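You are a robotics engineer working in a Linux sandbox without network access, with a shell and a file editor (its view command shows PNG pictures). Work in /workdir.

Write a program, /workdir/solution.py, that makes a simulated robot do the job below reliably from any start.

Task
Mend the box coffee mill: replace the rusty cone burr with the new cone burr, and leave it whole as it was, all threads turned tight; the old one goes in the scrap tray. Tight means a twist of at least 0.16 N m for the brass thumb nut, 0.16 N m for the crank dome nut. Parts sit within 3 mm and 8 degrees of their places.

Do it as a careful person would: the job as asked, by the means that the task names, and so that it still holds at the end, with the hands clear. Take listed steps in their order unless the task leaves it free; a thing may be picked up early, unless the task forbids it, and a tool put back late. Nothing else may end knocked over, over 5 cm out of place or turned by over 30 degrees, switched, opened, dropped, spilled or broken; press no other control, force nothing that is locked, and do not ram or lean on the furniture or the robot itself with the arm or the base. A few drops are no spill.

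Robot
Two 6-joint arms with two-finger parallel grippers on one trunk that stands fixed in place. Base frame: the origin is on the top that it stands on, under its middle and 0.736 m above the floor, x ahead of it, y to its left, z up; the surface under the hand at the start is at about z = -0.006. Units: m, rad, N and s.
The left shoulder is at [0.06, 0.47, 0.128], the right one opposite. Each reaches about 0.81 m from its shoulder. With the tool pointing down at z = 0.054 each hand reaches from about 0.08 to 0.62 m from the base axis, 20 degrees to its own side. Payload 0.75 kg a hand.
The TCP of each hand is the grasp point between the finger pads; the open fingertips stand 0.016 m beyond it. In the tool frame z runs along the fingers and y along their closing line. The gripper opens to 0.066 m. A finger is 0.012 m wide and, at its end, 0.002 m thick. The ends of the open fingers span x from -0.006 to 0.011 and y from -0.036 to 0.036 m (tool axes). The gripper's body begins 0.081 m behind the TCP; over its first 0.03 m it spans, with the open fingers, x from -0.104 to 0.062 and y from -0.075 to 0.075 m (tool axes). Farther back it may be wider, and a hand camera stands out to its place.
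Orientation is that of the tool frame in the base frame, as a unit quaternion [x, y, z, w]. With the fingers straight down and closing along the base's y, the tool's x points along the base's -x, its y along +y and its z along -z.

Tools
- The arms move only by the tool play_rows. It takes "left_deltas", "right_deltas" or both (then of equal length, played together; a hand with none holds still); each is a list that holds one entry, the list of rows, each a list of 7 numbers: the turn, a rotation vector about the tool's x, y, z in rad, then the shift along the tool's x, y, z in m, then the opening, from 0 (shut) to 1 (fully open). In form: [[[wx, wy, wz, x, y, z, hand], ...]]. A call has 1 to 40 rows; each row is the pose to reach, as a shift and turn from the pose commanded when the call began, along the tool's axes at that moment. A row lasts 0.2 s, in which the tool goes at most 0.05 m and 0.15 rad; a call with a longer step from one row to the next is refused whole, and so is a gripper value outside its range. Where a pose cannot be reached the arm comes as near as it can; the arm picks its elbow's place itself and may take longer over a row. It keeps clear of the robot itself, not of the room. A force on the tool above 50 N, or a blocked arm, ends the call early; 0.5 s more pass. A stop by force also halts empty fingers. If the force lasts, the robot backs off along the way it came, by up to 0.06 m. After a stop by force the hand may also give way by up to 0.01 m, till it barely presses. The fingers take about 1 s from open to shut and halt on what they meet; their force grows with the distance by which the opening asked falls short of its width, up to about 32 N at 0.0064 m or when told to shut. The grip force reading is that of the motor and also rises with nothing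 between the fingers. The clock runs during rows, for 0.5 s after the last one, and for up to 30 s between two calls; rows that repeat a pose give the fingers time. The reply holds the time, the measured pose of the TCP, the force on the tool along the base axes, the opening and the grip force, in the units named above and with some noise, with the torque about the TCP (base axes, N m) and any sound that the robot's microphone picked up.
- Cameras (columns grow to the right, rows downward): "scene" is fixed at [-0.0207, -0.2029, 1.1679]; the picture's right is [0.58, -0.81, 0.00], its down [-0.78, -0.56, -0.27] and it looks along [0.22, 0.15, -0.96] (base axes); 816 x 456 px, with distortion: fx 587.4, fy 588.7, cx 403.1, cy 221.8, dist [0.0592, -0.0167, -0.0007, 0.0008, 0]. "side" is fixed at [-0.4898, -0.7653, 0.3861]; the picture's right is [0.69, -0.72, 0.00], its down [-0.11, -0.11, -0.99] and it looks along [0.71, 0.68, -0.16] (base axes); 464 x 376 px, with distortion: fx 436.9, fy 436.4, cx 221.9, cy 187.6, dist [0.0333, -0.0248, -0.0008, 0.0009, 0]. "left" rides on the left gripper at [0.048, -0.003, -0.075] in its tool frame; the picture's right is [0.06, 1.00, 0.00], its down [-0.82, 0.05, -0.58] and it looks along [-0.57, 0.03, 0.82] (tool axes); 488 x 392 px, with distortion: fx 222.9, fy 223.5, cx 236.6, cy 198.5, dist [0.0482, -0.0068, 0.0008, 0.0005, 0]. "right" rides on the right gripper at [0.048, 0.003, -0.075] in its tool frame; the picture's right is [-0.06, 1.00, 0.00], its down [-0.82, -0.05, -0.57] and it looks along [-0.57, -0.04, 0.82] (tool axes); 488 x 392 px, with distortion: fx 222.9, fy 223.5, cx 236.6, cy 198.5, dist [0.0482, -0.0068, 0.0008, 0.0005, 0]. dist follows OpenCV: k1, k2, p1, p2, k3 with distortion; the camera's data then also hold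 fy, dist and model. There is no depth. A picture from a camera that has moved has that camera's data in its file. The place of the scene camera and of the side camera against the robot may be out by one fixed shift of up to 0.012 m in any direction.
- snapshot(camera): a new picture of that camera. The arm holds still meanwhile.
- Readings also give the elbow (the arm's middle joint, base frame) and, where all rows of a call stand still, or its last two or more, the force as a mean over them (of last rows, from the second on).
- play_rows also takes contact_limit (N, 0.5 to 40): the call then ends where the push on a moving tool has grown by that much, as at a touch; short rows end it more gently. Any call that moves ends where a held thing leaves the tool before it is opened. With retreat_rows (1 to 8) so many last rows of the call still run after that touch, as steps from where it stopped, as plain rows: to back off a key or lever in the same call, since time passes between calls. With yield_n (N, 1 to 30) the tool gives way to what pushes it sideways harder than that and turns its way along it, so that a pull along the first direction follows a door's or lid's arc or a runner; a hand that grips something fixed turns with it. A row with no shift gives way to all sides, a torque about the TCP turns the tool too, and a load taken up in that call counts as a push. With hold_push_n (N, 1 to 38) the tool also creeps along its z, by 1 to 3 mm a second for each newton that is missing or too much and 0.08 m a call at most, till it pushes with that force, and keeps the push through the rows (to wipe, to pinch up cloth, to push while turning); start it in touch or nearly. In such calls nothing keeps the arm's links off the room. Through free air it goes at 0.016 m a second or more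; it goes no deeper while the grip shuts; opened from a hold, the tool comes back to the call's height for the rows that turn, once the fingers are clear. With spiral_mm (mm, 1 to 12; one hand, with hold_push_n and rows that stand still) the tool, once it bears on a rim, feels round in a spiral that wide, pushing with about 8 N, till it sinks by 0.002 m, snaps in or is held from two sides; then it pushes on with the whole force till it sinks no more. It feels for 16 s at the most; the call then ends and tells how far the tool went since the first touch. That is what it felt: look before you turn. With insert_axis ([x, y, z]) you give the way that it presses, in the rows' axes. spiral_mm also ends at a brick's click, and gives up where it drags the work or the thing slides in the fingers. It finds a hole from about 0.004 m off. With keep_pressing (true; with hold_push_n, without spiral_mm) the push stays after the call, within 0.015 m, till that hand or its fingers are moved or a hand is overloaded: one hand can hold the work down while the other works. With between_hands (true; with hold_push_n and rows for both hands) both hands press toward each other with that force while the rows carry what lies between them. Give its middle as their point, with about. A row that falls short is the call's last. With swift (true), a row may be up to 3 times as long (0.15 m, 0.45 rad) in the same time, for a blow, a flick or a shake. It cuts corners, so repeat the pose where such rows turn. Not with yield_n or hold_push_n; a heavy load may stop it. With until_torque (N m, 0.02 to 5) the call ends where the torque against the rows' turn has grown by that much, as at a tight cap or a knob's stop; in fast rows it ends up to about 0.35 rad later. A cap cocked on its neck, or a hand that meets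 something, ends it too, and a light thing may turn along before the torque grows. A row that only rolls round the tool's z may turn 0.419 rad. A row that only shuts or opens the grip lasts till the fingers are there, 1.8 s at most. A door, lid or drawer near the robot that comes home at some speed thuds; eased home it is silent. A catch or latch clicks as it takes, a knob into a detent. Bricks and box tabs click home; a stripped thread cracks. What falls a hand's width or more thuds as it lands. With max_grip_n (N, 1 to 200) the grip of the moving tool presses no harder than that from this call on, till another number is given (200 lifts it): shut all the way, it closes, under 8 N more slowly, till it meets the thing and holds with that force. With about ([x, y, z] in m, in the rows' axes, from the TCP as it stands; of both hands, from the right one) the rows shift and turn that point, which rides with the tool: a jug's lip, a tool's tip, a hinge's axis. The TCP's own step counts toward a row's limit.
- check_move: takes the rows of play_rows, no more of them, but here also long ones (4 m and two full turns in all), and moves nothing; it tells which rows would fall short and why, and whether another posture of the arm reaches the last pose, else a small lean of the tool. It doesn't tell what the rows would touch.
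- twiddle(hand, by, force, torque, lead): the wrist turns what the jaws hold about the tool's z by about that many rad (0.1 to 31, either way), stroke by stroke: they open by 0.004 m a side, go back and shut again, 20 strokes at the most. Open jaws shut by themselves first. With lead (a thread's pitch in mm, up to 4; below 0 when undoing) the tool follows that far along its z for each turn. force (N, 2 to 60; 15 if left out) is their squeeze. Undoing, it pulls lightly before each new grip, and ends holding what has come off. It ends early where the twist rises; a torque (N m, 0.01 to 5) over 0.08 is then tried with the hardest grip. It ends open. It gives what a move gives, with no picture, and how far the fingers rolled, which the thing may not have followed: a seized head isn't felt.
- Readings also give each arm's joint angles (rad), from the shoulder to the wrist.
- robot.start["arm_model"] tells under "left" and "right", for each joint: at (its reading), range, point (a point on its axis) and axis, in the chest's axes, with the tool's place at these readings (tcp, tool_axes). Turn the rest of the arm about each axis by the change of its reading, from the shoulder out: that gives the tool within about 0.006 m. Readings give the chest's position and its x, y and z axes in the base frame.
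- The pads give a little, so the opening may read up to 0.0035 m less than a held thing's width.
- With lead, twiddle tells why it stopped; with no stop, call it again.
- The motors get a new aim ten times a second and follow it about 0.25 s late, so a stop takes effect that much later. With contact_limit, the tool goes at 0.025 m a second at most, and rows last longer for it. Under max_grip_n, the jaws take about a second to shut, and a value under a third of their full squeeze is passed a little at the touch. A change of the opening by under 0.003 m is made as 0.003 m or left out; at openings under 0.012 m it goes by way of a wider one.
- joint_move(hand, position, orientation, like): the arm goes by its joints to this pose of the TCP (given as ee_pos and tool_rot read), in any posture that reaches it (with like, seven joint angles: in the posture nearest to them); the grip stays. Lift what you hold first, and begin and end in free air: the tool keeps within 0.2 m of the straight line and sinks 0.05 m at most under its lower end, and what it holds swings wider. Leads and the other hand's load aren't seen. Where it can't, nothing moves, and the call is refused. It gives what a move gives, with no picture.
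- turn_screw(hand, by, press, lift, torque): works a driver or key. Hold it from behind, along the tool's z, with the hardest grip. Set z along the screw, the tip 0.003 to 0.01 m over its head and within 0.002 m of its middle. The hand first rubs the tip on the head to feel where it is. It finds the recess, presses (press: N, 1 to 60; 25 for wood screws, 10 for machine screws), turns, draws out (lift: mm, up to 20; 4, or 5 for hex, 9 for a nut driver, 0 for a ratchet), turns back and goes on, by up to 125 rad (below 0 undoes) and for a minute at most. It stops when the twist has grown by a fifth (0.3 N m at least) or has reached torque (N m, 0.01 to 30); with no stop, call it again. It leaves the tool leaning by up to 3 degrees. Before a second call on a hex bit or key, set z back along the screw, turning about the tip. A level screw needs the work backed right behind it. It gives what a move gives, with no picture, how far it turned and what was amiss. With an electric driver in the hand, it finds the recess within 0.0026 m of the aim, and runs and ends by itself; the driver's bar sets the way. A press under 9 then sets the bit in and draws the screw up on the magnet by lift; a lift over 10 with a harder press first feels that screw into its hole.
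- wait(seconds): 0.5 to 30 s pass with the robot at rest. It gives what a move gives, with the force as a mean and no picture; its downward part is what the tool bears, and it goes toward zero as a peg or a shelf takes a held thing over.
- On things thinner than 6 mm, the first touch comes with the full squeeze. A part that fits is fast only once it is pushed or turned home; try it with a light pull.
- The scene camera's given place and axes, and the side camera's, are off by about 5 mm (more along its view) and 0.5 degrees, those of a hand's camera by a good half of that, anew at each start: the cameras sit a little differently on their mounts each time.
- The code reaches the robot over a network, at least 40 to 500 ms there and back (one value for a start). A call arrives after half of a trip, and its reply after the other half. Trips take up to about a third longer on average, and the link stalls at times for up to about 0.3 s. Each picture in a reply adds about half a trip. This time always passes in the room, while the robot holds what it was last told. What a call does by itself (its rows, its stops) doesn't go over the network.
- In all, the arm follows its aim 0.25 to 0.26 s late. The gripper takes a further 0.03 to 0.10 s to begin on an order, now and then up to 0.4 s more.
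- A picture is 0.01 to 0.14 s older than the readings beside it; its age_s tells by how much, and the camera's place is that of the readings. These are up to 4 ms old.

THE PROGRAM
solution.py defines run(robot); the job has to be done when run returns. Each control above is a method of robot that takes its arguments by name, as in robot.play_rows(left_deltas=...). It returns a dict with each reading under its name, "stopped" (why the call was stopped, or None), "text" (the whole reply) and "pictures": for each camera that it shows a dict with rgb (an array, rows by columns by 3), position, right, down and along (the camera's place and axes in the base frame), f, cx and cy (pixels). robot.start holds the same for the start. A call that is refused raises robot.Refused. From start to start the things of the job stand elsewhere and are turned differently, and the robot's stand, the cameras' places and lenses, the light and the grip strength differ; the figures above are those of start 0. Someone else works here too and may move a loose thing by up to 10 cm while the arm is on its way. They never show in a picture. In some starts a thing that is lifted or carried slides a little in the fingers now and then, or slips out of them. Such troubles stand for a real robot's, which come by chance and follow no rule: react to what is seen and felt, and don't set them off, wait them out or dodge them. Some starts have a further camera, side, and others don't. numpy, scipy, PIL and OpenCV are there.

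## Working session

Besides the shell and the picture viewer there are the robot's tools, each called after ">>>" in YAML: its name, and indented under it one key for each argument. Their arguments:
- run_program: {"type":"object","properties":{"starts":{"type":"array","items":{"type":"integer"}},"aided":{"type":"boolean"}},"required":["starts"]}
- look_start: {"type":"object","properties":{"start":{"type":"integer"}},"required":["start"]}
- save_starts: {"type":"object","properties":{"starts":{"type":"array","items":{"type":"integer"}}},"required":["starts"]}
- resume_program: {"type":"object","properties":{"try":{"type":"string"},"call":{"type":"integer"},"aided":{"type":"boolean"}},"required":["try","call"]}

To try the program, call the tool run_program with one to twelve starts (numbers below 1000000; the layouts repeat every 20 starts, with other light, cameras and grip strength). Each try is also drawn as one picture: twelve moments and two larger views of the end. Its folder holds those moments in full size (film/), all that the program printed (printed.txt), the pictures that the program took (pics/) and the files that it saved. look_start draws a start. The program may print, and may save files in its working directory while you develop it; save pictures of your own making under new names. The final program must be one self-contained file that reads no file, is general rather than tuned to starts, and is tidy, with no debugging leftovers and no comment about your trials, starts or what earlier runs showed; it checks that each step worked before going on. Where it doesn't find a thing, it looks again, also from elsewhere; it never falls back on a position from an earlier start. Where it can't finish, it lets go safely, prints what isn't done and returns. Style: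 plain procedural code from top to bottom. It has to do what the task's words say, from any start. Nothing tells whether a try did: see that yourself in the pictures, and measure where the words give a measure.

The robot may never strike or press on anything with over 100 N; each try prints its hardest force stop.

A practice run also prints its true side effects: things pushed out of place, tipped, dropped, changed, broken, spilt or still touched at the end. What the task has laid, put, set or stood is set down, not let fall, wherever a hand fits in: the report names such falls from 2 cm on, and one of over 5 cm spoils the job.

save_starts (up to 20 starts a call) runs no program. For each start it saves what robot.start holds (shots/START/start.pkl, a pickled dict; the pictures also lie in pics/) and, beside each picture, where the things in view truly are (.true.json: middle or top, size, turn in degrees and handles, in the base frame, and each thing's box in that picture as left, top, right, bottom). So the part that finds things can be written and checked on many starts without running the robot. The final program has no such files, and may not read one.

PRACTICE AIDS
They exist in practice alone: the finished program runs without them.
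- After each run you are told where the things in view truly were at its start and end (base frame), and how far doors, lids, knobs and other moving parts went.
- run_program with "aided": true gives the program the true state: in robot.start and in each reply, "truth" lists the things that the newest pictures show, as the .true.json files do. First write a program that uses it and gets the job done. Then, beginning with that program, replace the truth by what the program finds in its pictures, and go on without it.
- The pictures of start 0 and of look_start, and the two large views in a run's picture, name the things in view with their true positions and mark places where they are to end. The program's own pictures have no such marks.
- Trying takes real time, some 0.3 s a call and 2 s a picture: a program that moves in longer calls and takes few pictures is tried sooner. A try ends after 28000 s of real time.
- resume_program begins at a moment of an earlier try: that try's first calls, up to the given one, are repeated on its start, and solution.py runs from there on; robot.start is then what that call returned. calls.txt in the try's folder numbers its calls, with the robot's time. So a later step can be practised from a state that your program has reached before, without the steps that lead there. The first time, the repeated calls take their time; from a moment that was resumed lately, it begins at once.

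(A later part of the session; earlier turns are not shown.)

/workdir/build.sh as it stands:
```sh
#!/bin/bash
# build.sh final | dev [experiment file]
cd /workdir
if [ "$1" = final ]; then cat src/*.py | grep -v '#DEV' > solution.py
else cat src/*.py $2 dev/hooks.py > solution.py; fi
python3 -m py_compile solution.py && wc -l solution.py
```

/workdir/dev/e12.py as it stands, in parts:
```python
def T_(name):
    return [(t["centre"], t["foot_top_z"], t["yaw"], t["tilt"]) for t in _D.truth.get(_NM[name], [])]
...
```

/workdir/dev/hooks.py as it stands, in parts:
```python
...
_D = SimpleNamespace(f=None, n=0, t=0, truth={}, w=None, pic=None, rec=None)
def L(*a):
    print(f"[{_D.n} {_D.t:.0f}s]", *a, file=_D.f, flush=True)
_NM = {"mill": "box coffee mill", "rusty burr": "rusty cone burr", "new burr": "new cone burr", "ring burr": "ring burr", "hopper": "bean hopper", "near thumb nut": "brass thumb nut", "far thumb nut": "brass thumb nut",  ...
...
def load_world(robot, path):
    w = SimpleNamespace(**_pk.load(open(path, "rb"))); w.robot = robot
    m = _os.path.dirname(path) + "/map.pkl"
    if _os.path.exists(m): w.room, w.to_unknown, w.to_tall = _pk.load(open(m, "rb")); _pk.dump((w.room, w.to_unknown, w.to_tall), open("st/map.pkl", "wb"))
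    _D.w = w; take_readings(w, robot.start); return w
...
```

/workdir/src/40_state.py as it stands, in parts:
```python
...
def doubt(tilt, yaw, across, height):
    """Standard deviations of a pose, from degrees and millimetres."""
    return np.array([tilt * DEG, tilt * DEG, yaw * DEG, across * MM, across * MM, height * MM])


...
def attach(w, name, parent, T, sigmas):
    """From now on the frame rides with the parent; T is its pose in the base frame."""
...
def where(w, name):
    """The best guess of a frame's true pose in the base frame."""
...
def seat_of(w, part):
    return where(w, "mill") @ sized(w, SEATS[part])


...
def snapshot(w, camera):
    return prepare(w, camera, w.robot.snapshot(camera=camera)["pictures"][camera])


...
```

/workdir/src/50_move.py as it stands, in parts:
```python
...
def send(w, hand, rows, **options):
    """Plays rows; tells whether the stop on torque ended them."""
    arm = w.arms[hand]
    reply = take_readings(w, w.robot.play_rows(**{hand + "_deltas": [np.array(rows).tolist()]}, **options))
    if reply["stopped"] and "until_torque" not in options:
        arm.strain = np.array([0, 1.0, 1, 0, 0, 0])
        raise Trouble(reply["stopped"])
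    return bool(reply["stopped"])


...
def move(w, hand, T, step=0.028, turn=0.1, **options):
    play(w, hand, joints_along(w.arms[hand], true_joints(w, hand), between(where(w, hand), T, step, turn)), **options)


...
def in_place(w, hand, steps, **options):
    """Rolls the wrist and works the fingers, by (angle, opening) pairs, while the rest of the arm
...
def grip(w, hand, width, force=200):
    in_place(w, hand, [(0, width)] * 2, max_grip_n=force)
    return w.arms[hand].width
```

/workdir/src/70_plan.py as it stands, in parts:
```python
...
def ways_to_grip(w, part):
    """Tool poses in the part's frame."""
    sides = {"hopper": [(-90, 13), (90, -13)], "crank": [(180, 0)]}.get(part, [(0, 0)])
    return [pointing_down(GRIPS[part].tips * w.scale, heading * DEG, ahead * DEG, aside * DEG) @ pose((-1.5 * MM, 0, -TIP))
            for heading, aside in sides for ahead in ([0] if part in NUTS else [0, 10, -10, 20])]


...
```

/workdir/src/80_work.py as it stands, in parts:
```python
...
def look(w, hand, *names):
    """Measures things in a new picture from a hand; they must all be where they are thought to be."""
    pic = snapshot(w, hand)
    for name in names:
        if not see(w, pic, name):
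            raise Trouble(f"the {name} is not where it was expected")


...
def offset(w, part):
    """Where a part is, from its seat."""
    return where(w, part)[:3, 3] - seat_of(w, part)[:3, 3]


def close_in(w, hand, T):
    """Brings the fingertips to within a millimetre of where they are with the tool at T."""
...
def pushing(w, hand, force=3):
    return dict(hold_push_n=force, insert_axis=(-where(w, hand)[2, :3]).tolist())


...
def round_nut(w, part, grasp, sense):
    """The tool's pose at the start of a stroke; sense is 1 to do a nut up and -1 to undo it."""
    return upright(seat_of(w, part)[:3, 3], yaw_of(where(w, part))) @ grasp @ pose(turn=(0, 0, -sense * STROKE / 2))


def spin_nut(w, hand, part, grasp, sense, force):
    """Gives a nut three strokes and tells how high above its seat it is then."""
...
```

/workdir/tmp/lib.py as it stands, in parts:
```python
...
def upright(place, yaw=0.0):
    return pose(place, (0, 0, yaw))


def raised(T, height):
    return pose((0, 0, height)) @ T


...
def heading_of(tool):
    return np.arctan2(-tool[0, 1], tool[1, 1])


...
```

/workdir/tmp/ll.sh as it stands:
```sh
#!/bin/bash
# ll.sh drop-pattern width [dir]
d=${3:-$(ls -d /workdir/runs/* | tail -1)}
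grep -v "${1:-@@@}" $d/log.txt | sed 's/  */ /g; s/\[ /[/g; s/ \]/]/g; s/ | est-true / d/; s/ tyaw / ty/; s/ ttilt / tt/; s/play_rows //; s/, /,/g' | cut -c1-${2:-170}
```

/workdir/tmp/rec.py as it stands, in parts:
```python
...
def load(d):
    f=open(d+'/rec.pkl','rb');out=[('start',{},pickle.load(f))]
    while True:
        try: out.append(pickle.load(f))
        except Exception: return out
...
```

View /workdir/start0/pics/000_scene.png

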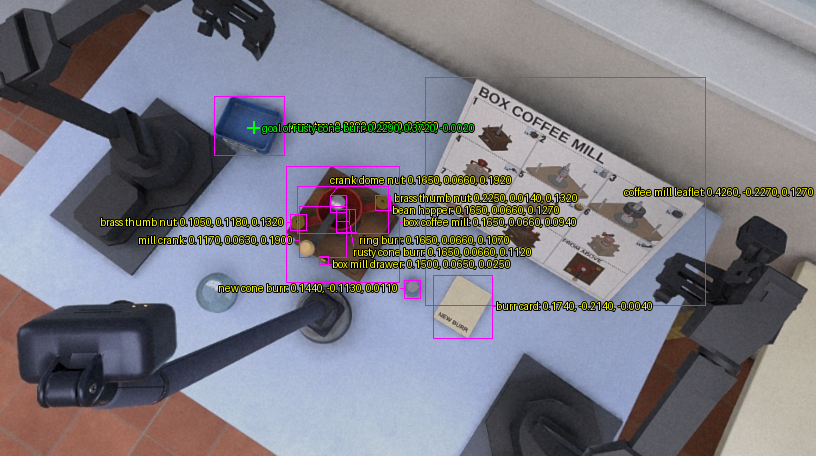

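```bash
cd /workdir && tmp/ll.sh "see l mill OK" 400 runs/020_start4 | sed "s/'insert_axis': \[[^]]*\]//" | head -42 | cut -c1-170; python3 - <<'E'
import pickle
f=open('runs/020_start4/rec.pkl','rb'); s=pickle.load(f); n=0
while True:
    try: k,a,r=pickle.load(f)
    except EOFError: break
    n+=1
    if n in (23,29): print(r['text'][:1500])
E
```

```text
[1 941s] >> let_go left hopper mill
[2 944s] . l 3 [-0.7 -0.4 0.2 -0.9 1.3 -7.2] {'max_grip_n': 200} p [232.1 52.4 157.7] F [2.7,-6.5,1.8] Tz 0.0 w 0.02 q6 -0.873 
[3 946s] . l 4 [-0.5 -0.8 0.6 -2.6 6. -46.9] p [231.5 53.4 195.5] F [0.1,-1.6,-5.0] Tz 0.0 w 0.02 q6 -0.894 
[4 946s] see l hopper OK 0.50 chi 0.3 rel -0.1d [-0. -0.8 0.1] tilt 0.2 d[2.3 1.8 -2.] ty-33.0 tt0
[4 946s] plan near thumb nut mill left cost 34.4 other inf heading -35 lean 0 (array([0.4,0.2,2.1,-0. ,0.8,-0.2]),np.float64(0.0))
[5 952s] . r 19 [19.3 24.2 68. 172.1 -87.1 -164.3] p [238.6 -449.6 319.8] F [1.5,-0.6,-4.6] Tz 0.01 w 0.066 q6 0.169 
[6 958s] . l 27 [8.1 8.1 -91. 310.2 -51.7 85.2] p [358.9 332.5 100.6] F [1.5,0.8,3.9] Tz 0.02 w 0.034 q6 -0.171 
[7 958s] see l near thumb nut OK 0.73 chi 0.8 [361.4 332.5 -9.6] yaw 10.2 lean [0. 0.] d[5.4 1.5 -2.4] ty-16.0 tt0
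[8 960s] . l 2 [-1. 1.2 0. 3.2 2.1 48.8] p [355.5 332.3 52.3] F [2.3,0.3,3.5] Tz 0.02 w 0.034 q6 -0.161 
[9 960s] see l near thumb nut OK 0.71 chi 1.3 [361.8 331.9 -9.8] yaw 10.2 lean [0. 0.] d[5.8 0.9 -2.6] ty-16.0 tt0
[10 961s] . l 1 [0. 0. -0.7 -0.3 2.4 21.1] p [355.4 332.9 31.7] F [0.9,-0.1,4.7] Tz 0.04 w 0.034 q6 -0.148 
[11 963s] . l 3 [0.2 -0.2 0.1 -1.1 1.6 15.5] p [356.5 332.3 15.] F [1.1,-1.3,3.6] Tz -0.05 w 0.034 q6 -0.154 
[12 963s] see l near thumb nut OK 0.61 chi 1.5 [361.9 331.4 -10.] yaw 10.2 lean [0. 0.] d[5.9 0.4 -2.8] ty-16.0 tt0
[12 963s] >> take_hold left near thumb nut
[13 965s] . l 3 [-0.2 -0.6 0.1 -2.7 -0.1 -4.3] {'max_grip_n': 200} p [356.5 332.1 14.9] F [1.8,-1.3,0.9] Tz -0.01 w 0.0245 q6 -0.161 
[14 965s] see l near thumb nut OK 0.69 chi 0.8 [361.6 331. -10.] yaw 10.1 lean [0.5 -0.5] d[5.6 -0.1 -2.8] ty-16.0 tt0
[14 965s] >> slide_on left near thumb nut
[15 972s] . l 27 [-1. 2.5 0.9 14.4 -309. -142.9] p [199. 76.5 178.5] F [0.8,-0.8,2.5] Tz -0.03 w 0.0245 q6 0.66 
[16 972s] see l near thumb nut OK 0.66 chi 1.0 rel -0.1d [-3.6 1.4 35.2] tilt 0.5 d[2.5 1.7 -1.3] ty-16.0 tt0
[17 974s] . l 4 [-0.2 -0.5 -0.4 -6. 2.8 18.8] p [203.5 75.1 157.5] F [-0.1,-1.5,3.6] Tz 0.01 w 0.0245 q6 0.656 
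[18 974s] see l near thumb nut OK 0.68 chi 0.6 rel 0.2d [0.6 0.5 14.2] tilt 0.7 d[2.7 1.6 -1.3] ty-15.0 tt0
[19 976s] . l 1 [1. -0.4 0.5 1.1 -3. -6.5] p [203.7 75.2 157.4] F [1.1,-3.4,0.4] Tz 0.02 w 0.0245 q6 0.654 
[20 976s] see l near thumb nut OK 0.70 chi 0.3 rel 0.0d [0.6 0.7 14.2] tilt 0.8 d[2.8 1.6 -1.3] ty-16.0 tt0
[21 978s] . l 1 [0.3 0. -0.1 0. -1. -0.] p [203.4 74.8 157.3] F [2.4,-5.7,0.0] Tz -0.01 w 0.0245 q6 0.654 
[22 978s] see l near thumb nut OK 0.69 chi 0.4 rel 0.0d [0.5 -0.1 14.2] tilt 0.9 d[2.6 1.8 -1.3] ty-15.0 tt0
[22 978s] >> work_down left near thumb nut 0.009112308448572852 -1.4356823744024648e-16
[23 980s] . l 3 [-0.1 0.2 0. 0.7 0.3 0.] {'hold_push_n': 3,} p [202.7 74.1 157.2] F [2.9,-5.3,8.5] Tz -0.04 w 0.0245 q6 0.654 
[24 980s] see l near thumb nut OK 0.69 chi 0.3 rel 0.1d [-0.5 -0.6 14.1] tilt 1.3 d[2.6 1.2 -1.4] ty-15.0 tt1
[25 982s] . l 3 [-0.4 -0.1 0.1 -0.5 1.4 -0.] {'hold_push_n': 3,} p [202.7 74. 157.1] F [1.5,-4.0,4.8] Tz 0.01 w 0.0245 q6 0.654 
[26 982s] see l near thumb nut OK 0.69 chi 0.3 rel -0.1d [-0.6 -0.7 14.2] tilt 1.1 d[2.7 1.2 -1.2] ty-16.0 tt1
[27 984s] . l 3 [-0.2 -0. -0.3 -0.2 0.9 0.] {'hold_push_n': 3,} p [202.7 74.1 157.1] F [1.6,-3.8,4.7] Tz 0.05 w 0.0245 q6 0.653 
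[28 984s] see l near thumb nut OK 0.71 chi 0.2 rel -0.2d [-0.7 -0.5 14.2] tilt 1.2 d[2.8 1.3 -1.3] ty-16.0 tt1
[29 986s] . l 3 [-0.2 -0.1 -0.2 -0.4 0.7 0.] {'hold_push_n': 3,} p [202.7 74. 157.1] F [2.3,-4.9,8.2] Tz -0.04 w 0.0245 q6 0.656 
[30 986s] see l near thumb nut OK 0.71 chi 0.2 rel -0.0d [-0.7 -0.5 14.1] tilt 1.2 d[2.8 1.2 -1.4] ty-16.0 tt1
[31 988s] . l 3 [-0.2 -0.1 0.1 -0.3 0.8 0.] {'hold_push_n': 3,} p [202.6 74. 157.] F [0.4,-3.3,7.4] Tz -0.01 w 0.0245 q6 0.66 
[32 988s] see l near thumb nut OK 0.71 chi 0.2 rel -0.1d [-0.7 -0.5 14.] tilt 0.8 d[3.1 1.1 -1.5] ty-16.0 tt1
[33 991s] . l 3 [-0.2 -0.1 -0.2 -0.3 0.8 0.] {'hold_push_n': 3,} p [202.7 74. 157.] F [1.2,-6.1,7.7] Tz 0.01 w 0.0245 q6 0.66 
[34 991s] see l near thumb nut OK 0.71 chi 0.1 rel -0.1d [-0.7 -0.5 14.] tilt 0.8 d[3.1 1.1 -1.5] ty-16.0 tt1
[35 993s] . l 3 [-0.2 -0.1 -0.1 -0.3 0.7 0.] {'hold_push_n': 3,} p [202.8 74.3 156.9] F [0.2,-5.0,6.5] Tz 0.03 w 0.0245 q6 0.665 
[36 993s] see l near thumb nut OK 0.68 chi 0.1 rel -0.0d [-0.5 -0.2 14.] tilt 0.7 d[3.3 1.3 -1.5] ty-16.0 tt1
[37 995s] . l 3 [-0.1 -0.1 0.1 -0.3 0.2 0.] {'hold_push_n': 3,} p [203. 74.3 156.9] F [1.4,-6.1,6.8] Tz 0.02 w 0.0245 q6 0.665 
[38 995s] see l near thumb nut OK 0.68 chi 0.1 rel 0.0d [-0.3 -0.1 14.1] tilt 0.6 d[3.5 1.3 -1.4] ty-16.0 tt1
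time_s: 979.7
left_ee_pos: [0.2027, 0.0741, 0.1572]
left_tool_rot: [0.261, 0.965, -0.016, -0.03]
left_ft_force: [2.9, -5.3, 8.5]
left_mean force: [2.39, -5.99, 6.06]
left_ft_torque: [0.33, -0.01, -0.04]
left_gripper_width: 0.0245
left_gripper_force: 33.3
left_joint angles: [1.194, 0.23, 0.0, 1.506, 0.068, 1.414, 0.654]
left_elbow: [0.1071, 0.3519, 0.406]
right_ee_pos: [0.2386, -0.4496, 0.3198]
right_tool_rot: [0.024, 1.0, -0.004, 0.003]
right_ft_force: [1.0, 1.1, -3.6]
right_mean force: [0.88, 0.47, -4.42]
right_ft_torque: [0.1, -0.22, 0.05]
right_gripper_width: 0.066
right_gripper_force: 0.0
right_joint angles: [0.124, -0.538, 0.0, 1.758, -0.01, 1.92, 0.169]
right_elbow: [-0.042, -0.4831, 0.4162]
left joints allow a turn about the tool's z of: [3.665, -2.269]
chest position: [-0.0003, -0.0001, 0.1281]
chest axes: [[1.0, 0.0, 0.0], [0.0, 1.0, 0.0], [0.0, 0.0, 1.0]]
time_s: 986.2
left_ee_pos: [0.2027, 0.074, 0.1571]
left_tool_rot: [0.261, 0.965, -0.015, -0.028]
left_ft_force: [2.3, -4.9, 8.2]
left_mean force: [1.76, -4.82, 7.56]
left_ft_torque: [0.17, 0.12, -0.04]
left_gripper_width: 0.0245
left_gripper_force: 33.1
left_joint angles: [1.196, 0.23, 0.0, 1.508, 0.063, 1.414, 0.656]
left_elbow: [0.106, 0.352, 0.4057]
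right_ee_pos: [0.2386, -0.4496, 0.3199]
right_tool_rot: [0.024, 1.0, -0.004, 0.003]
right_ft_force: [0.1, -0.3, -4.2]
right_mean force: [0.95, 0.62, -3.79]
right_ft_torque: [0.07, -0.23, 0.09]
right_gripper_width: 0.066
right_gripper_force: 0.0
right_joint angles: [0.124, -0.538, 0.0, 1.758, -0.01, 1.92, 0.169]
right_elbow: [-0.042, -0.4831, 0.4162]
left joints allow a turn about the tool's z of: [3.665, -2.269]
chest position: [-0.0003, -0.0001, 0.1281]
chest axes: [[1.0, 0.0, 0.0], [0.0, 1.0, 0.0], [0.0, 0.0, 1.0]]
```

```bash
cd /workdir && ls runs/020_start4 runs/020_start4/film runs/020_start4/ov | head -60; cat tmp/crop.py | head -30; tmp/ll.sh "@@" 200 runs/020_start4 | grep "mill OK" | tail -2; python3 - <<'E'
import pickle
f=open('runs/020_start4/rec.pkl','rb'); s=pickle.load(f); n=0
while True:
    try: k,a,r=pickle.load(f)
    except EOFError: break
    n+=1
    if n in (38,): 
        for t in r['truth']: print({k:v for k,v in t.items() if k in('name','centre','foot_top_z','size','tilt')})
E
```

```text
runs/020_start4:
calls.txt
film
film.png
log.txt
ov
pics
printed.txt
rec.pkl
solution.py
st

runs/020_start4/film:
00_941s.png
01_941s.png
02_942s.png
03_942s.png
04_942s.png
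05_942s.png
06_993s.png
07_993s.png
08_993s.png
09_993s.png
10_995s.png
11_995s.png

runs/020_start4/ov:
0001_s.jpg
0004_l.jpg
0007_l.jpg
0009_l.jpg
0012_l.jpg
0014_l.jpg
0016_l.jpg
0018_l.jpg
0020_l.jpg
0022_l.jpg
0024_l.jpg
0026_l.jpg
0028_l.jpg
0030_l.jpg
0032_l.jpg
0034_l.jpg
0036_l.jpg
0038_l.jpg
import sys,cv2,numpy as np; sys.path.insert(0,'/workdir/tmp'); import rec
# crop.py cols size  dir:n:x,y,w[:o] ...
cols,S=int(sys.argv[1]),int(sys.argv[2]); ims=[]; R={}
for a in sys.argv[3:]:
    p=a.split(':'); d='/workdir/runs/'+p[0]; n=int(p[1]); x,y,w=map(int,p[2].split(','))
    if len(p)>3:
        import glob; im=cv2.imread(glob.glob(f'{d}/ov/{n:04d}_*')[0])[2*y:2*(y+w),2*x:2*(x+w)]
    else:
        if d not in R: R[d]=rec.load(d)
        im=(255*(rec.pic(R[d],n)[1]['rgb'][y:y+w,x:x+w,::-1]/255.)**.7).astype(np.uint8)
    im=cv2.resize(im,(S,S),interpolation=cv2.INTER_CUBIC); cv2.putText(im,str(n),(4,14),0,0.5,(0,255,255),1); ims.append(im)
while len(ims)%cols: ims.append(ims[0]*0)
cv2.imwrite('/workdir/tmp/m.jpg',np.vstack([np.hstack(ims[i:i+cols]) for i in range(0,len(ims),cols)]))
[36 993s] see l mill OK 0.53 chi 0.3 [270.3 24.3 -10.] yaw 11.2 lean [0. 0.] s 1.035 d[4.3 -0.7 -2.5] ty-78.0 tt0
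[38 995s] see l mill OK 0.53 chi 0.3 [270.3 24.2 -10.] yaw 11.2 lean [0. 0.] s 1.035 d[4.3 -0.8 -2.5] ty-78.0 tt0
{'name': 'new cone burr', 'centre': [0.266, 0.025, 0.108], 'size': [0.033, 0.033, 0.032], 'tilt': 0, 'foot_top_z': [0.092, 0.124]}
{'name': 'ring burr', 'centre': [0.266, 0.023, 0.103], 'size': [0.054, 0.054, 0.023], 'tilt': 0, 'foot_top_z': [0.092, 0.114]}
{'name': 'bean hopper', 'centre': [0.266, 0.024, 0.122], 'size': [0.174, 0.08, 0.068], 'tilt': 0, 'foot_top_z': [0.088, 0.156]}
{'name': 'mill crank', 'centre': [0.204, 0.178, 0.013], 'size': [0.117, 0.025, 0.04], 'tilt': 0, 'foot_top_z': [-0.007, 0.033]}
{'name': 'brass thumb nut', 'centre': [0.202, 0.066, 0.139], 'size': [0.026, 0.025, 0.014], 'tilt': 1, 'foot_top_z': [0.132, 0.147]}
{'name': 'brass thumb nut', 'centre': [0.437, 0.311, 0.0], 'size': [0.026, 0.025, 0.014], 'tilt': 0, 'foot_top_z': [-0.007, 0.007]}
{'name': 'crank dome nut', 'centre': [0.377, 0.251, 0.002], 'size': [0.026, 0.025, 0.019], 'tilt': 0, 'foot_top_z': [-0.007, 0.012]}
{'name': 'rusty cone burr', 'centre': [0.33, 0.178, 0.009], 'size': [0.033, 0.033, 0.032], 'tilt': 0, 'foot_top_z': [-0.007, 0.025]}
{'name': 'box coffee mill', 'centre': [0.266, 0.025, 0.09], 'size': [0.155, 0.155, 0.194], 'tilt': 0, 'foot_top_z': [-0.007, 0.187]}
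{'name': 'box mill drawer', 'centre': [0.251, 0.022, 0.022]}
{'name': 'water flask', 'centre': [0.014, 0.12, 0.031], 'size': [0.075, 0.075, 0.077], 'tilt': 0, 'foot_top_z': [-0.007, 0.07]}
{'name': 'scrap tray', 'centre': [0.24, 0.332, 0.006], 'size': [0.106, 0.09, 0.026], 'tilt': 0, 'foot_top_z': [-0.007, 0.019]}
{'name': 'burr card', 'centre': [0.305, -0.26, -0.005], 'size': [0.08, 0.1, 0.004], 'tilt': 0, 'foot_top_z': [-0.007, -0.003]}
```

```bash
cd /workdir && python3 tmp/crop.py 3 420 020_start4:16:170,150,140 020_start4:18:170,150,140 020_start4:38:170,150,140 020_start4:16:170,150,140:o 020_start4:18:170,150,140:o 020_start4:38:170,150,140:o
```

```text
(no output)
```

View /workdir/tmp/m.jpg

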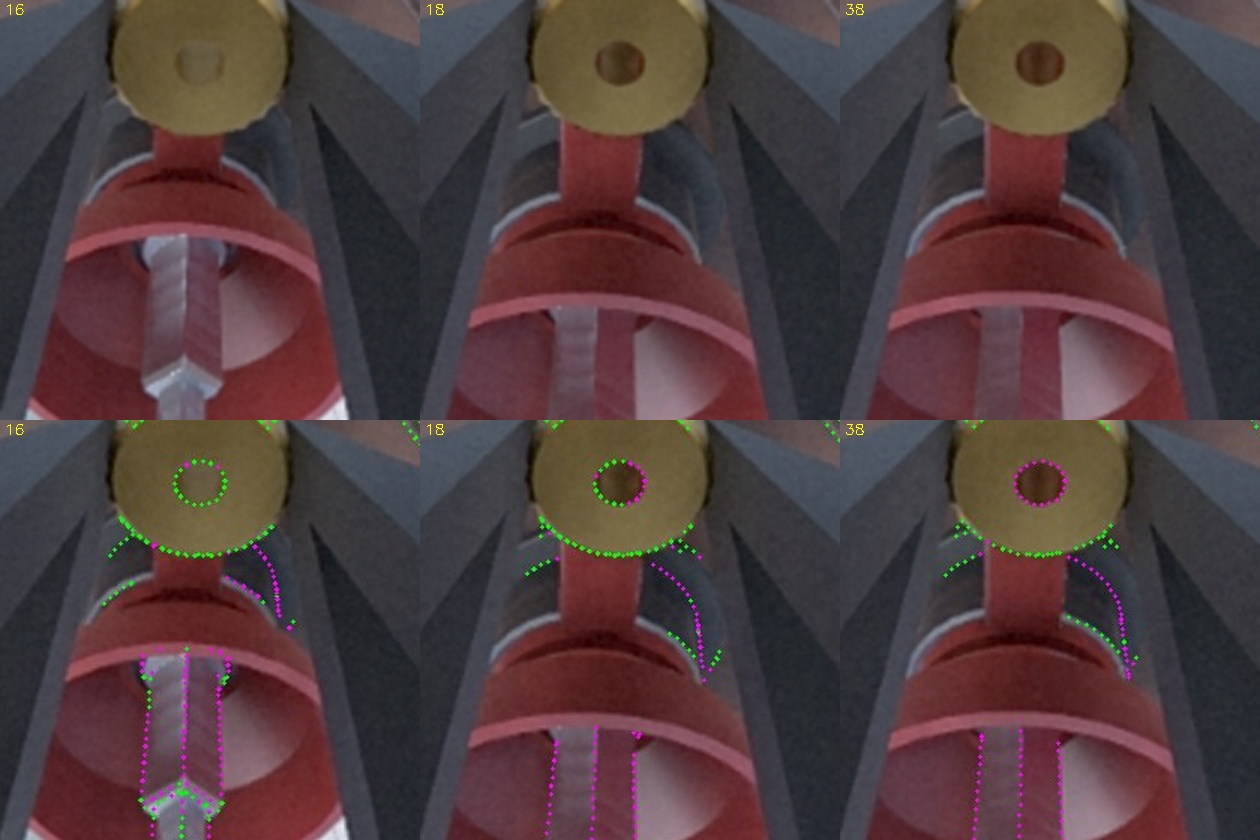

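```bash
cd /workdir && cat > dev/e13.py <<'E'
def run(robot):
    w = load_world(robot, "/workdir/runs/020_start4/st/0038.pkl"); h = "left"; part = "near thumb nut"
    look(w, h, "mill", part)
    in_place(w, h, [(0, 0)] * 2, spiral_mm=3, **pushing(w, h, 4))
    look(w, h, "mill", part); L(T_(part)[0], T_("mill"))
    if offset(w, part)[2] > 0.008: return
    in_place(w, h, [(a, 0) for a in (0.2, 0.4, 0.6, 0.8)], hold_push_n=3); look(w, h, "mill", part)
    head = heading_of(where(w, h)) + 0.8
    grip(w, h, 0.034); w.arms[h].holds = None
    attach(w, part, "mill", raised(upright(seat_of(w, part)[:3, 3], head), offset(w, part)[2]), doubt(0, 0, 0, 1)); grasp = ways_to_grip(w, part)[0]
    move(w, h, round_nut(w, part, grasp, 1))
    for i in range(10):
        spin_nut(w, h, part, grasp, 1, 8); L(T_(part)[0], T_("mill"))
E
./build.sh dev dev/e13.py; tail -1 runs/020_start4/calls.txt | cut -c1-100
```

```text
1465 solution.py
632 995.2 s snapshot
```

>>> resume_program:
  try: "runs/020_start4"
  call: 632
  aided: true

```text
start 4: the program ran to its end; ended at 1005 s after 2 calls; force stops 0; side effects: cm nut0 is still touched; picture: runs/021_start4/film.png
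truly, at the start (base frame, m): new cone burr middle [0.472, 0.077, 0.009], turned 8.0 degrees; ring burr middle [0.272, 0.018, 0.103], turned -81.0 degrees; bean hopper middle [0.272, 0.018, 0.122], turned -36.0 degrees; mill crank middle [0.226, 0.011, 0.184], turned -171.0 degrees; brass thumb nut middle [0.21, 0.064, 0.127], turned 110.0 degrees; brass thumb nut middle [0.335, -0.028, 0.127], turned -135.0 degrees; crank dome nut middle [0.272, 0.018, 0.186], turned -81.0 degrees; rusty cone burr middle [0.272, 0.018, 0.108], turned -81.0 degrees; scrap top [0.24, 0.332, -0.004], turned -42.0 degrees; box coffee mill middle [0.272, 0.018, 0.09], turned -81.0 degrees; scrap tray middle [0.24, 0.332, 0.006], turned -42.0 degrees; box mill drawer middle [0.257, 0.016, 0.022], slid to 0.0 (shut 0.0, open 0.077); burr card middle [0.305, -0.26, -0.005], turned -81.0 degrees; water flask middle [0.014, 0.12, 0.031], turned -90.0 degrees
truly, at the end (base frame, m): new cone burr middle [0.265, 0.026, 0.108], turned -78.0 degrees; ring burr middle [0.265, 0.024, 0.103], turned -77.0 degrees; bean hopper middle [0.265, 0.025, 0.122], turned -33.0 degrees; mill crank middle [0.204, 0.178, 0.013], turned -171.0 degrees; brass thumb nut middle [0.2, 0.068, 0.131], turned -15.0 degrees; brass thumb nut middle [0.437, 0.311, 0.0], turned 174.0 degrees; crank dome nut middle [0.377, 0.251, 0.002], turned -153.0 degrees; rusty cone burr middle [0.33, 0.178, 0.009], turned -62.0 degrees; box coffee mill middle [0.265, 0.026, 0.09], turned -78.0 degrees; box mill drawer middle [0.25, 0.023, 0.022], slid to 0.0 (shut 0.0, open 0.077); water flask middle [0.014, 0.12, 0.031], turned -90.0 degrees; scrap tray middle [0.24, 0.332, 0.006], turned -42.0 degrees; burr card middle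 [0.305, -0.26, -0.005], turned -81.0 degrees
truly, parts that move: box mill drawer slides from 0 (shut) to 77 (open) mm: 0 at the start, 0 to 0 on the way, 0 at the end
CRASH "solution.py", line 809, in in_place
    return send(w, hand, rows, **options)
  File "solution.py", line 715, in send
    raise Trouble(reply["stopped"])
<run_path>.Trouble: stopped in row 3 (left hand): it sank and bears again, or is held from two sides; the commanded pose is now the measured one
```

```bash
cd /workdir && sed -i "s/| sed 's\/  \*\/ \/g;/| sed \"s\/, 'insert_axis': \\\\[[^]]*\\\\]\/\/\" | sed 's\/  *\/ \/g;/" tmp/ll.sh; cat tmp/ll.sh; tmp/ll.sh "see l mill OK" 260
```

```text
#!/bin/bash
# ll.sh drop-pattern width [dir]
d=${3:-$(ls -d /workdir/runs/* | tail -1)}
grep -v "${1:-@@@}" $d/log.txt | sed "s/, 'insert_axis': \[[^]]*\]//" | sed 's/  */ /g; s/\[ /[/g; s/ \]/]/g; s/ | est-true / d/; s/ tyaw / ty/; s/ ttilt / tt/; s/play_rows //; s/, /,/g' | cut -c1-${2:-170}
[1 995s] see l near thumb nut OK 0.67 chi 0.1 rel 0.0d [-0.3 -0.1 14.1] tilt 0.6 d[2.5 1.2 -1.4] ty-16.0 tt1
[2 1005s] . l 3 [0.1 0.1 0. 0.2 -0.3 -0.] {'spiral_mm': 3,'hold_push_n': 4} p [200.4 76.6 149.3] F [-1.6,2.2,3.2] Tz -0.05 w 0.0245 q6 0.689 !{'stopped': 'stopped in row 3 (left hand): it sank and bears again,or is held from two sides; the commanded pose is no
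[2 1005s] Traceback (most recent call last):
 File "solution.py",line 1462,in run
 try: _run(_Rob(robot))
 ~~~~^^^^^^^^^^^^^
 File "solution.py",line 1375,in run
 in_place(w,h,[(0,0)] * 2,spiral_mm=3,**pushing(w,h,4))
 ~~~~~~~~^^^^^^^^^^^^^^^^^^^^^^^^^^^^^^^^^^^^^^^^^^^^^^^^^^^^^
 File "solution.py",line 809,in in_place
 return send(w,hand,rows,**options)
 File "solution.py",line 715,in send
 raise Trouble(reply["stopped"])
<run_path>.Trouble: stopped in row 3 (left hand): it sank and bears again,or is held from two sides; the commanded pose is now the measured one

[2 1005s] real 19.376195907592773 cpu 0.3818658829999999
```

```bash
cd /workdir && python3 - <<'E'
import re
p='src/50_move.py'; s=open(p).read()
s=s.replace('''    """Plays rows; tells whether the stop on torque ended them."""''','''    """Plays rows; tells whether a stop that was asked for ended them."""''')
s=s.replace('''"until_torque" not in options:''','''not {"until_torque", "spiral_mm"} & set(options):''')
open(p,'w').write(s)
p='dev/e13.py'; s=open(p).read()
s=s.replace('''    look(w, h, "mill", part)
    in_place(w, h, [(0, 0)] * 2, spiral_mm=3, **pushing(w, h, 4))
''','''    w.arms[h].strain[:] = 0
''')
open(p,'w').write(s)
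E
./build.sh dev dev/e13.py
```

```text
1464 solution.py
```

>>> resume_program:
  try: "runs/021_start4"
  call: 634
  aided: true

```text
start 4: the program ran to its end; ended at 1006 s after 1 calls; force stops 0; side effects: cm nut0 is still touched; picture: runs/022_start4/film.png
truly, at the start (base frame, m): new cone burr middle [0.472, 0.077, 0.009], turned 8.0 degrees; ring burr middle [0.272, 0.018, 0.103], turned -81.0 degrees; bean hopper middle [0.272, 0.018, 0.122], turned -36.0 degrees; mill crank middle [0.226, 0.011, 0.184], turned -171.0 degrees; brass thumb nut middle [0.21, 0.064, 0.127], turned 110.0 degrees; brass thumb nut middle [0.335, -0.028, 0.127], turned -135.0 degrees; crank dome nut middle [0.272, 0.018, 0.186], turned -81.0 degrees; rusty cone burr middle [0.272, 0.018, 0.108], turned -81.0 degrees; scrap top [0.24, 0.332, -0.004], turned -42.0 degrees; box coffee mill middle [0.272, 0.018, 0.09], turned -81.0 degrees; scrap tray middle [0.24, 0.332, 0.006], turned -42.0 degrees; box mill drawer middle [0.257, 0.016, 0.022], slid to 0.0 (shut 0.0, open 0.077); burr card middle [0.305, -0.26, -0.005], turned -81.0 degrees; water flask middle [0.014, 0.12, 0.031], turned -90.0 degrees
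truly, at the end (base frame, m): new cone burr middle [0.265, 0.026, 0.108], turned -78.0 degrees; ring burr middle [0.265, 0.024, 0.103], turned -77.0 degrees; bean hopper middle [0.265, 0.025, 0.122], turned -33.0 degrees; mill crank middle [0.204, 0.178, 0.013], turned -171.0 degrees; brass thumb nut middle [0.2, 0.068, 0.131], turned -15.0 degrees; brass thumb nut middle [0.437, 0.311, 0.0], turned 174.0 degrees; crank dome nut middle [0.377, 0.251, 0.002], turned -153.0 degrees; rusty cone burr middle [0.33, 0.178, 0.009], turned -62.0 degrees; box coffee mill middle [0.265, 0.026, 0.09], turned -78.0 degrees; box mill drawer middle [0.25, 0.023, 0.022], slid to 0.0 (shut 0.0, open 0.077); water flask middle [0.014, 0.12, 0.031], turned -90.0 degrees; scrap tray middle [0.24, 0.332, 0.006], turned -42.0 degrees; burr card middle [0.305, -0.26, -0.005], turned -81.0 degrees
truly, parts that move: box mill drawer slides from 0 (shut) to 77 (open) mm: 0 at the start, 0 to 0 on the way, 0 at the end
CRASH Traceback (most recent call last):
  File "solution.py", line 1461, in run
    try: _run(_Rob(robot))
         ~~~~^^^^^^^^^^^^^
  File "solution.py", line 1375, in run
    look(w, h, "mill", part); L(T_(part)[0], T_("mill"))
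                                ^^
NameError: name 'T_' is not defined
```

```bash
cd /workdir && tmp/ll.sh "see l mill OK" 200
```

```text
[1 1005s] see l near thumb nut OK 0.65 chi 1.1 rel 0.9d [-1.6 1. 6.3] tilt 0.4 d[3. 1.5 -1.1] ty-15.0 tt0
[1 1005s] Traceback (most recent call last):
 File "solution.py",line 1461,in run
 try: _run(_Rob(robot))
 ~~~~^^^^^^^^^^^^^
 File "solution.py",line 1375,in run
 look(w,h,"mill",part); L(T_(part)[0],T_("mill"))
 ^^
NameError: name 'T_' is not defined

[1 1005s] real 1.3368654251098633 cpu 0.38482995299999995
```

```bash
cd /workdir && cat >> dev/hooks.py <<'E'
def T_(name):
    return [(t["centre"], t["foot_top_z"], t["yaw"], t["tilt"]) for t in _D.truth.get(_NM[name], [])]
E
./build.sh dev dev/e13.py
```

```text
1466 solution.py
```

>>> resume_program:
  try: "runs/021_start4"
  call: 634
  aided: true

```text
start 4: the program ran to its end; ended at 1136 s after 35 calls; force stops 0; side effects: cm nut0 is still touched; picture: runs/023_start4/film.png
truly, at the start (base frame, m): new cone burr middle [0.472, 0.077, 0.009], turned 8.0 degrees; ring burr middle [0.272, 0.018, 0.103], turned -81.0 degrees; bean hopper middle [0.272, 0.018, 0.122], turned -36.0 degrees; mill crank middle [0.226, 0.011, 0.184], turned -171.0 degrees; brass thumb nut middle [0.21, 0.064, 0.127], turned 110.0 degrees; brass thumb nut middle [0.335, -0.028, 0.127], turned -135.0 degrees; crank dome nut middle [0.272, 0.018, 0.186], turned -81.0 degrees; rusty cone burr middle [0.272, 0.018, 0.108], turned -81.0 degrees; scrap top [0.24, 0.332, -0.004], turned -42.0 degrees; box coffee mill middle [0.272, 0.018, 0.09], turned -81.0 degrees; scrap tray middle [0.24, 0.332, 0.006], turned -42.0 degrees; box mill drawer middle [0.257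, 0.016, 0.022], slid to 0.0 (shut 0.0, open 0.077); burr card middle [0.305, -0.26, -0.005], turned -81.0 degrees; water flask middle [0.014, 0.12, 0.031], turned -90.0 degrees
truly, at the end (base frame, m): new cone burr middle [0.273, 0.015, 0.108], turned -80.0 degrees; ring burr middle [0.273, 0.013, 0.103], turned -80.0 degrees; bean hopper middle [0.273, 0.015, 0.122], turned -36.0 degrees; mill crank middle [0.204, 0.178, 0.013], turned -171.0 degrees; brass thumb nut middle [0.209, 0.06, 0.125], turned 7.0 degrees; brass thumb nut middle [0.437, 0.311, 0.0], turned 174.0 degrees; crank dome nut middle [0.377, 0.251, 0.002], turned -153.0 degrees; rusty cone burr middle [0.33, 0.178, 0.009], turned -62.0 degrees; scrap top [0.24, 0.332, -0.004], turned -42.0 degrees; box coffee mill middle [0.272, 0.015, 0.09], turned -81.0 degrees; box mill drawer middle [0.257, 0.012, 0.022], slid to 0.0 (shut 0.0, open 0.077); water flask middle [0.014, 0.12, 0.031], turned -90.0 degrees; scrap tray middle [0.24, 0.332, 0.006], turned -42.0 degrees; burr card middle [0.305, -0.26, -0.005], turned -81.0 degrees
truly, parts that move: box mill drawer slides from 0 (shut) to 77 (open) mm: 0 at the start, 0 to 0 on the way, 0 at the end
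```

```bash
cd /workdir && tmp/ll.sh "see l mill OK" 200
```

```text
[1 1005s] see l near thumb nut OK 0.64 chi 1.1 rel 0.9d [-1.6 1. 6.3] tilt 0.4 d[3. 1.5 -1.1] ty-15.0 tt0
[1 1005s] ([0.2,0.068,0.131],[0.124,0.139],-15.0,0) [([0.265,0.026,0.09],[-0.007,0.187],-78.0,0)]
[2 1008s] . l 4 [0. 0. 45.8 0. 0. 0.] {'hold_push_n': 3} p [198.9 75.8 149.] F [1.2,-2.4,11.5] Tz 0.02 w 0.0248 q6 -0.101 
[3 1008s] see l near thumb nut OK 0.61 chi 0.6 rel -44.4d [-0.6 0.9 5.9] tilt 1.2 d[2.3 2.7 -1.6] ty-60.0 tt0
[4 1010s] . l 2 [0. 0. 0. 0. 0. 0.] {'max_grip_n': 200} p [200.4 75.7 147.1] F [1.3,-2.5,3.4] Tz 0.05 w 0.0348 q6 -0.108 
[5 1014s] . l 17 [0.2 3.3 -92.4 -0.5 0.9 5.3] p [199.8 76.7 139.7] F [-1.9,2.4,1.0] Tz -0.02 w 0.0348 q6 1.468 
[6 1015s] . l 1 [2. -0.3 -0.1 2.4 1.4 -28.9] p [199.9 76.7 157.] F [0.3,-1.2,-5.3] Tz -0.01 w 0.0348 q6 1.484 
[7 1016s] . l 3 [-1.4 0.1 0.3 -1.9 0.8 25.8] p [200.3 76.6 145.8] F [0.3,-1.3,5.1] Tz 0.0 w 0.0348 q6 1.478 
[8 1017s] . l 1 [-0.1 0.1 -0. 0.2 -1. -0.1] p [199.6 77.4 142.1] F [-4.3,7.2,-1.1] Tz 0.07 w 0.0348 q6 1.478 
[9 1018s] . l 1 [1.1 -0.2 0.3 -0.3 -1.5 -4.6] p [200.3 76.3 142.1] F [1.2,-4.4,-0.5] Tz -0.01 w 0.0348 q6 1.468 
[10 1020s] . l 1 [0.6 -0. -0.4 2. 1. -23.4] p [200.8 75.8 158.6] F [0.8,-1.0,-4.1] Tz 0.01 w 0.0348 q6 1.477 
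[11 1021s] . l 3 [-1.6 0.1 0. -1.2 1.9 27.5] p [200.4 75.9 147.7] F [1.3,-1.9,3.3] Tz -0.02 w 0.0348 q6 1.478 
[12 1022s] . l 1 [-0.7 0.1 -0.1 -0.4 0.2 1.7] p [200.4 76.4 145.2] F [-1.5,1.9,1.7] Tz -0.01 w 0.0348 q6 1.478 
[13 1032s] . l 31 [0.8 -0.1 0.1 0.3 -0.3 -4.5] {'max_grip_n': 8} p [199.9 76.6 143.5] F [1.4,-3.7,0.6] Tz -0.01 w 0.0343 q6 1.471 
[14 1032s] see l near thumb nut OK 0.53 chi 1.7 rel -43.7d [0. -0. 5.] tilt 0.0 d[2. 1.9 -2.5] ty63.0 tt0
[14 1032s] ([0.2,0.068,0.131],[0.123,0.138],63.0,0) [([0.265,0.026,0.09],[-0.007,0.187],-78.0,0)]
[15 1043s] . l 30 [0. 0. 0. 0. 0. 0.] {'max_grip_n': 8} p [200.1 76.8 143.] F [1.1,-1.6,-0.3] Tz -0.02 w 0.0335 q6 1.473 
[16 1043s] see l near thumb nut OK 0.52 chi 1.4 rel -43.7d [0. -0. 4.3] tilt 0.0 d[1.9 2.4 -2.2] ty-163.0 tt0
[16 1043s] ([0.2,0.068,0.13],[0.123,0.137],-163.0,0) [([0.265,0.026,0.09],[-0.007,0.187],-78.0,0)]
[17 1054s] . l 30 [0. 0. 0. 0. 0. 0.] {'max_grip_n': 8} p [200. 77.6 142.9] F [0.3,-2.6,-0.2] Tz -0.03 w 0.0335 q6 1.47 
[18 1054s] see l near thumb nut OK 0.50 chi 1.3 rel -43.7d [0. -0. 3.6] tilt 0.0 d[2.1 1.6 -1.9] ty-29.0 tt0
[18 1054s] ([0.2,0.07,0.129],[0.122,0.137],-29.0,0) [([0.265,0.027,0.09],[-0.007,0.187],-79.0,0)]
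[19 1066s] . l 30 [0. 0. 0. 0. 0. 0.] {'max_grip_n': 8} p [200.3 78.4 142.9] F [-0.4,1.3,-1.1] Tz 0.08 w 0.034 q6 1.471 
[20 1066s] see l near thumb nut OK 0.55 chi 1.0 rel -43.7d [0. -0. 3.] tilt 0.0 d[2.3 2.4 -2.5] ty84.0 tt0
[20 1066s] ([0.2,0.069,0.129],[0.121,0.136],84.0,0) [([0.265,0.026,0.09],[-0.007,0.187],-79.0,0)]
[21 1077s] . l 30 [0. 0. 0. 0. 0. 0.] {'max_grip_n': 8} p [199.9 78.4 142.7] F [-1.7,6.1,-2.4] Tz 0.03 w 0.0345 q6 1.468 
[22 1077s] see l near thumb nut OK 0.53 chi 1.6 rel -43.7d [0. -0. 1.9] tilt 0.0 d[2.2 2.2 -2.6] ty-156.0 tt0
[22 1077s] ([0.2,0.069,0.128],[0.121,0.135],-156.0,0) [([0.265,0.026,0.09],[-0.007,0.187],-79.0,0)]
[23 1079s] . l 1 [1.6 -0.4 0.1 1.2 -0.6 -23.4] p [200.4 77.4 157.9] F [0.6,-1.0,-5.0] Tz 0.0 w 0.0345 q6 1.485 
[24 1080s] . l 3 [-1.4 0.5 0.4 -1.1 1.1 26.2] p [199.2 75.9 146.] F [-0.2,0.5,3.4] Tz 0.0 w 0.0345 q6 1.47 
[25 1081s] . l 1 [-0.6 -0.7 -0.5 -2.1 1.1 -0.7] p [201. 77.2 144.9] F [-1.1,-0.3,1.4] Tz 0.02 w 0.0345 q6 1.475 
[26 1092s] . l 31 [0.8 0.1 0.1 0.8 -0.5 -4.2] {'max_grip_n': 8} p [200.4 78.4 145.8] F [-2.8,5.1,-1.7] Tz 0.03 w 0.0343 q6 1.468 
[27 1092s] see l near thumb nut OK 0.52 chi 0.7 rel -43.7d [0. -0. 1.5] tilt 0.0 d[1.8 2. -2.] ty-30.0 tt0
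[27 1092s] ([0.201,0.07,0.127],[0.12,0.134],-30.0,0) [([0.265,0.027,0.09],[-0.007,0.187],-79.0,0)]
[28 1103s] . l 30 [0. 0. 0. 0. 0. 0.] {'max_grip_n': 8} p [200.7 78.3 145.4] F [-0.7,1.1,-0.6] Tz -0.06 w 0.034 q6 1.471 
[29 1103s] see l near thumb nut OK 0.56 chi 1.0 rel -43.7d [0. -0. 0.9] tilt 0.0 d[1.9 2.4 -2.6] ty87.0 tt0
[29 1103s] ([0.201,0.07,0.127],[0.119,0.134],87.0,0) [([0.265,0.027,0.09],[-0.007,0.187],-79.0,0)]
[30 1114s] . l 30 [0. 0. 0. 0. 0. 0.] {'max_grip_n': 8} p [200.9 78.9 145.4] F [-1.2,3.7,-2.0] Tz -0.02 w 0.0343 q6 1.47 
[31 1114s] see l near thumb nut OK 0.54 chi 1.2 rel -43.7d [0. -0. 0.1] tilt 0.0 d[1.9 2.4 -2.4] ty-130.0 tt0
[31 1114s] ([0.201,0.07,0.126],[0.119,0.133],-130.0,0) [([0.265,0.027,0.09],[-0.007,0.187],-79.0,0)]
[32 1125s] . l 30 [0. 0. 0. 0. 0. 0.] {'max_grip_n': 8} p [201.4 78.3 145.8] F [1.6,-3.0,1.2] Tz 0.03 w 0.034 q6 1.47 
[33 1125s] see l near thumb nut OK 0.58 chi 0.7 rel -43.7d [0. -0. -0.2] tilt 0.0 d[1.4 1.9 -1.7] ty16.0 tt0
[33 1125s] ([0.202,0.07,0.125],[0.118,0.133],16.0,0) [([0.266,0.026,0.09],[-0.007,0.187],-79.0,0)]
[34 1136s] . l 30 [0. 0. 0. 0. 0. 0.] {'max_grip_n': 8} p [194.4 75.3 146.2] F [-1.4,-3.1,1.1] Tz -0.03 w 0.0343 q6 1.468 
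[35 1136s] see l near thumb nut OK 0.68 chi 0.8 rel -43.7d [0. -0. -0.4] tilt 0.0 d[2.2 2.2 -1.9] ty7.0 tt0
[35 1136s] ([0.209,0.06,0.125],[0.118,0.133],7.0,0) [([0.272,0.015,0.09],[-0.007,0.187],-81.0,0)]
[35 1136s] real 171.21121191978455 cpu 3.53109957
```

```bash
cd /workdir && cat > dev/e14.py <<'E'
def run(robot):
    w = load_world(robot, "/workdir/runs/023_start4/st/0031.pkl"); h = "left"; part = "near thumb nut"
    grasp = ways_to_grip(w, part)[0]
    look(w, h, "mill", part); L(T_(part)[0], T_("mill"))
    for k in range(3):
        close_in(w, h, round_nut(w, part, grasp, 1))
        grip(w, h, 0)
        r = in_place(w, h, [(a, 0) for a in np.linspace(0.1, 1.6, 16)], until_torque=0.08)
        snapshot(w, h); L(r, T_(part)[0], T_("mill"))
        if r: break
        grip(w, h, 0.034); in_place(w, h, [(-a, 0.034) for a in (0.4, 0.8, 1.2, 1.6)])
    for i in range(12):
        in_place(w, h, [(0.04, 0)] * 3); snapshot(w, h); L(T_(part)[0], T_("mill"))
E
./build.sh dev dev/e14.py
```

```text
1467 solution.py
```

>>> resume_program:
  try: "runs/023_start4"
  call: 665
  aided: true

```text
start 4: the program ran to its end; ended at 1163 s after 40 calls; force stops 0; side effects: cm nut0 is still touched; picture: runs/024_start4/film.png
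truly, at the start (base frame, m): new cone burr middle [0.472, 0.077, 0.009], turned 8.0 degrees; ring burr middle [0.272, 0.018, 0.103], turned -81.0 degrees; bean hopper middle [0.272, 0.018, 0.122], turned -36.0 degrees; mill crank middle [0.226, 0.011, 0.184], turned -171.0 degrees; brass thumb nut middle [0.21, 0.064, 0.127], turned 110.0 degrees; brass thumb nut middle [0.335, -0.028, 0.127], turned -135.0 degrees; crank dome nut middle [0.272, 0.018, 0.186], turned -81.0 degrees; rusty cone burr middle [0.272, 0.018, 0.108], turned -81.0 degrees; scrap top [0.24, 0.332, -0.004], turned -42.0 degrees; box coffee mill middle [0.272, 0.018, 0.09], turned -81.0 degrees; scrap tray middle [0.24, 0.332, 0.006], turned -42.0 degrees; box mill drawer middle [0.257, 0.016, 0.022], slid to 0.0 (shut 0.0, open 0.077); burr card middle [0.305, -0.26, -0.005], turned -81.0 degrees; water flask middle [0.014, 0.12, 0.031], turned -90.0 degrees
truly, at the end (base frame, m): new cone burr middle [0.266, 0.026, 0.108], turned -79.0 degrees; ring burr middle [0.266, 0.025, 0.103], turned -79.0 degrees; bean hopper middle [0.266, 0.026, 0.122], turned -35.0 degrees; mill crank middle [0.204, 0.178, 0.013], turned -171.0 degrees; brass thumb nut middle [0.201, 0.07, 0.125], turned 6.0 degrees; brass thumb nut middle [0.437, 0.311, 0.0], turned 174.0 degrees; crank dome nut middle [0.377, 0.251, 0.002], turned -153.0 degrees; rusty cone burr middle [0.33, 0.178, 0.009], turned -62.0 degrees; box coffee mill middle [0.265, 0.027, 0.09], turned -79.0 degrees; box mill drawer middle [0.25, 0.024, 0.022], slid to 0.0 (shut 0.0, open 0.077); water flask middle [0.014, 0.12, 0.031], turned -90.0 degrees; scrap tray middle [0.24, 0.332, 0.006], turned -42.0 degrees; burr card middle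 [0.305, -0.26, -0.005], turned -81.0 degrees
truly, parts that move: box mill drawer slides from 0 (shut) to 77 (open) mm: 0 at the start, 0 to 0 on the way, 0 at the end
```

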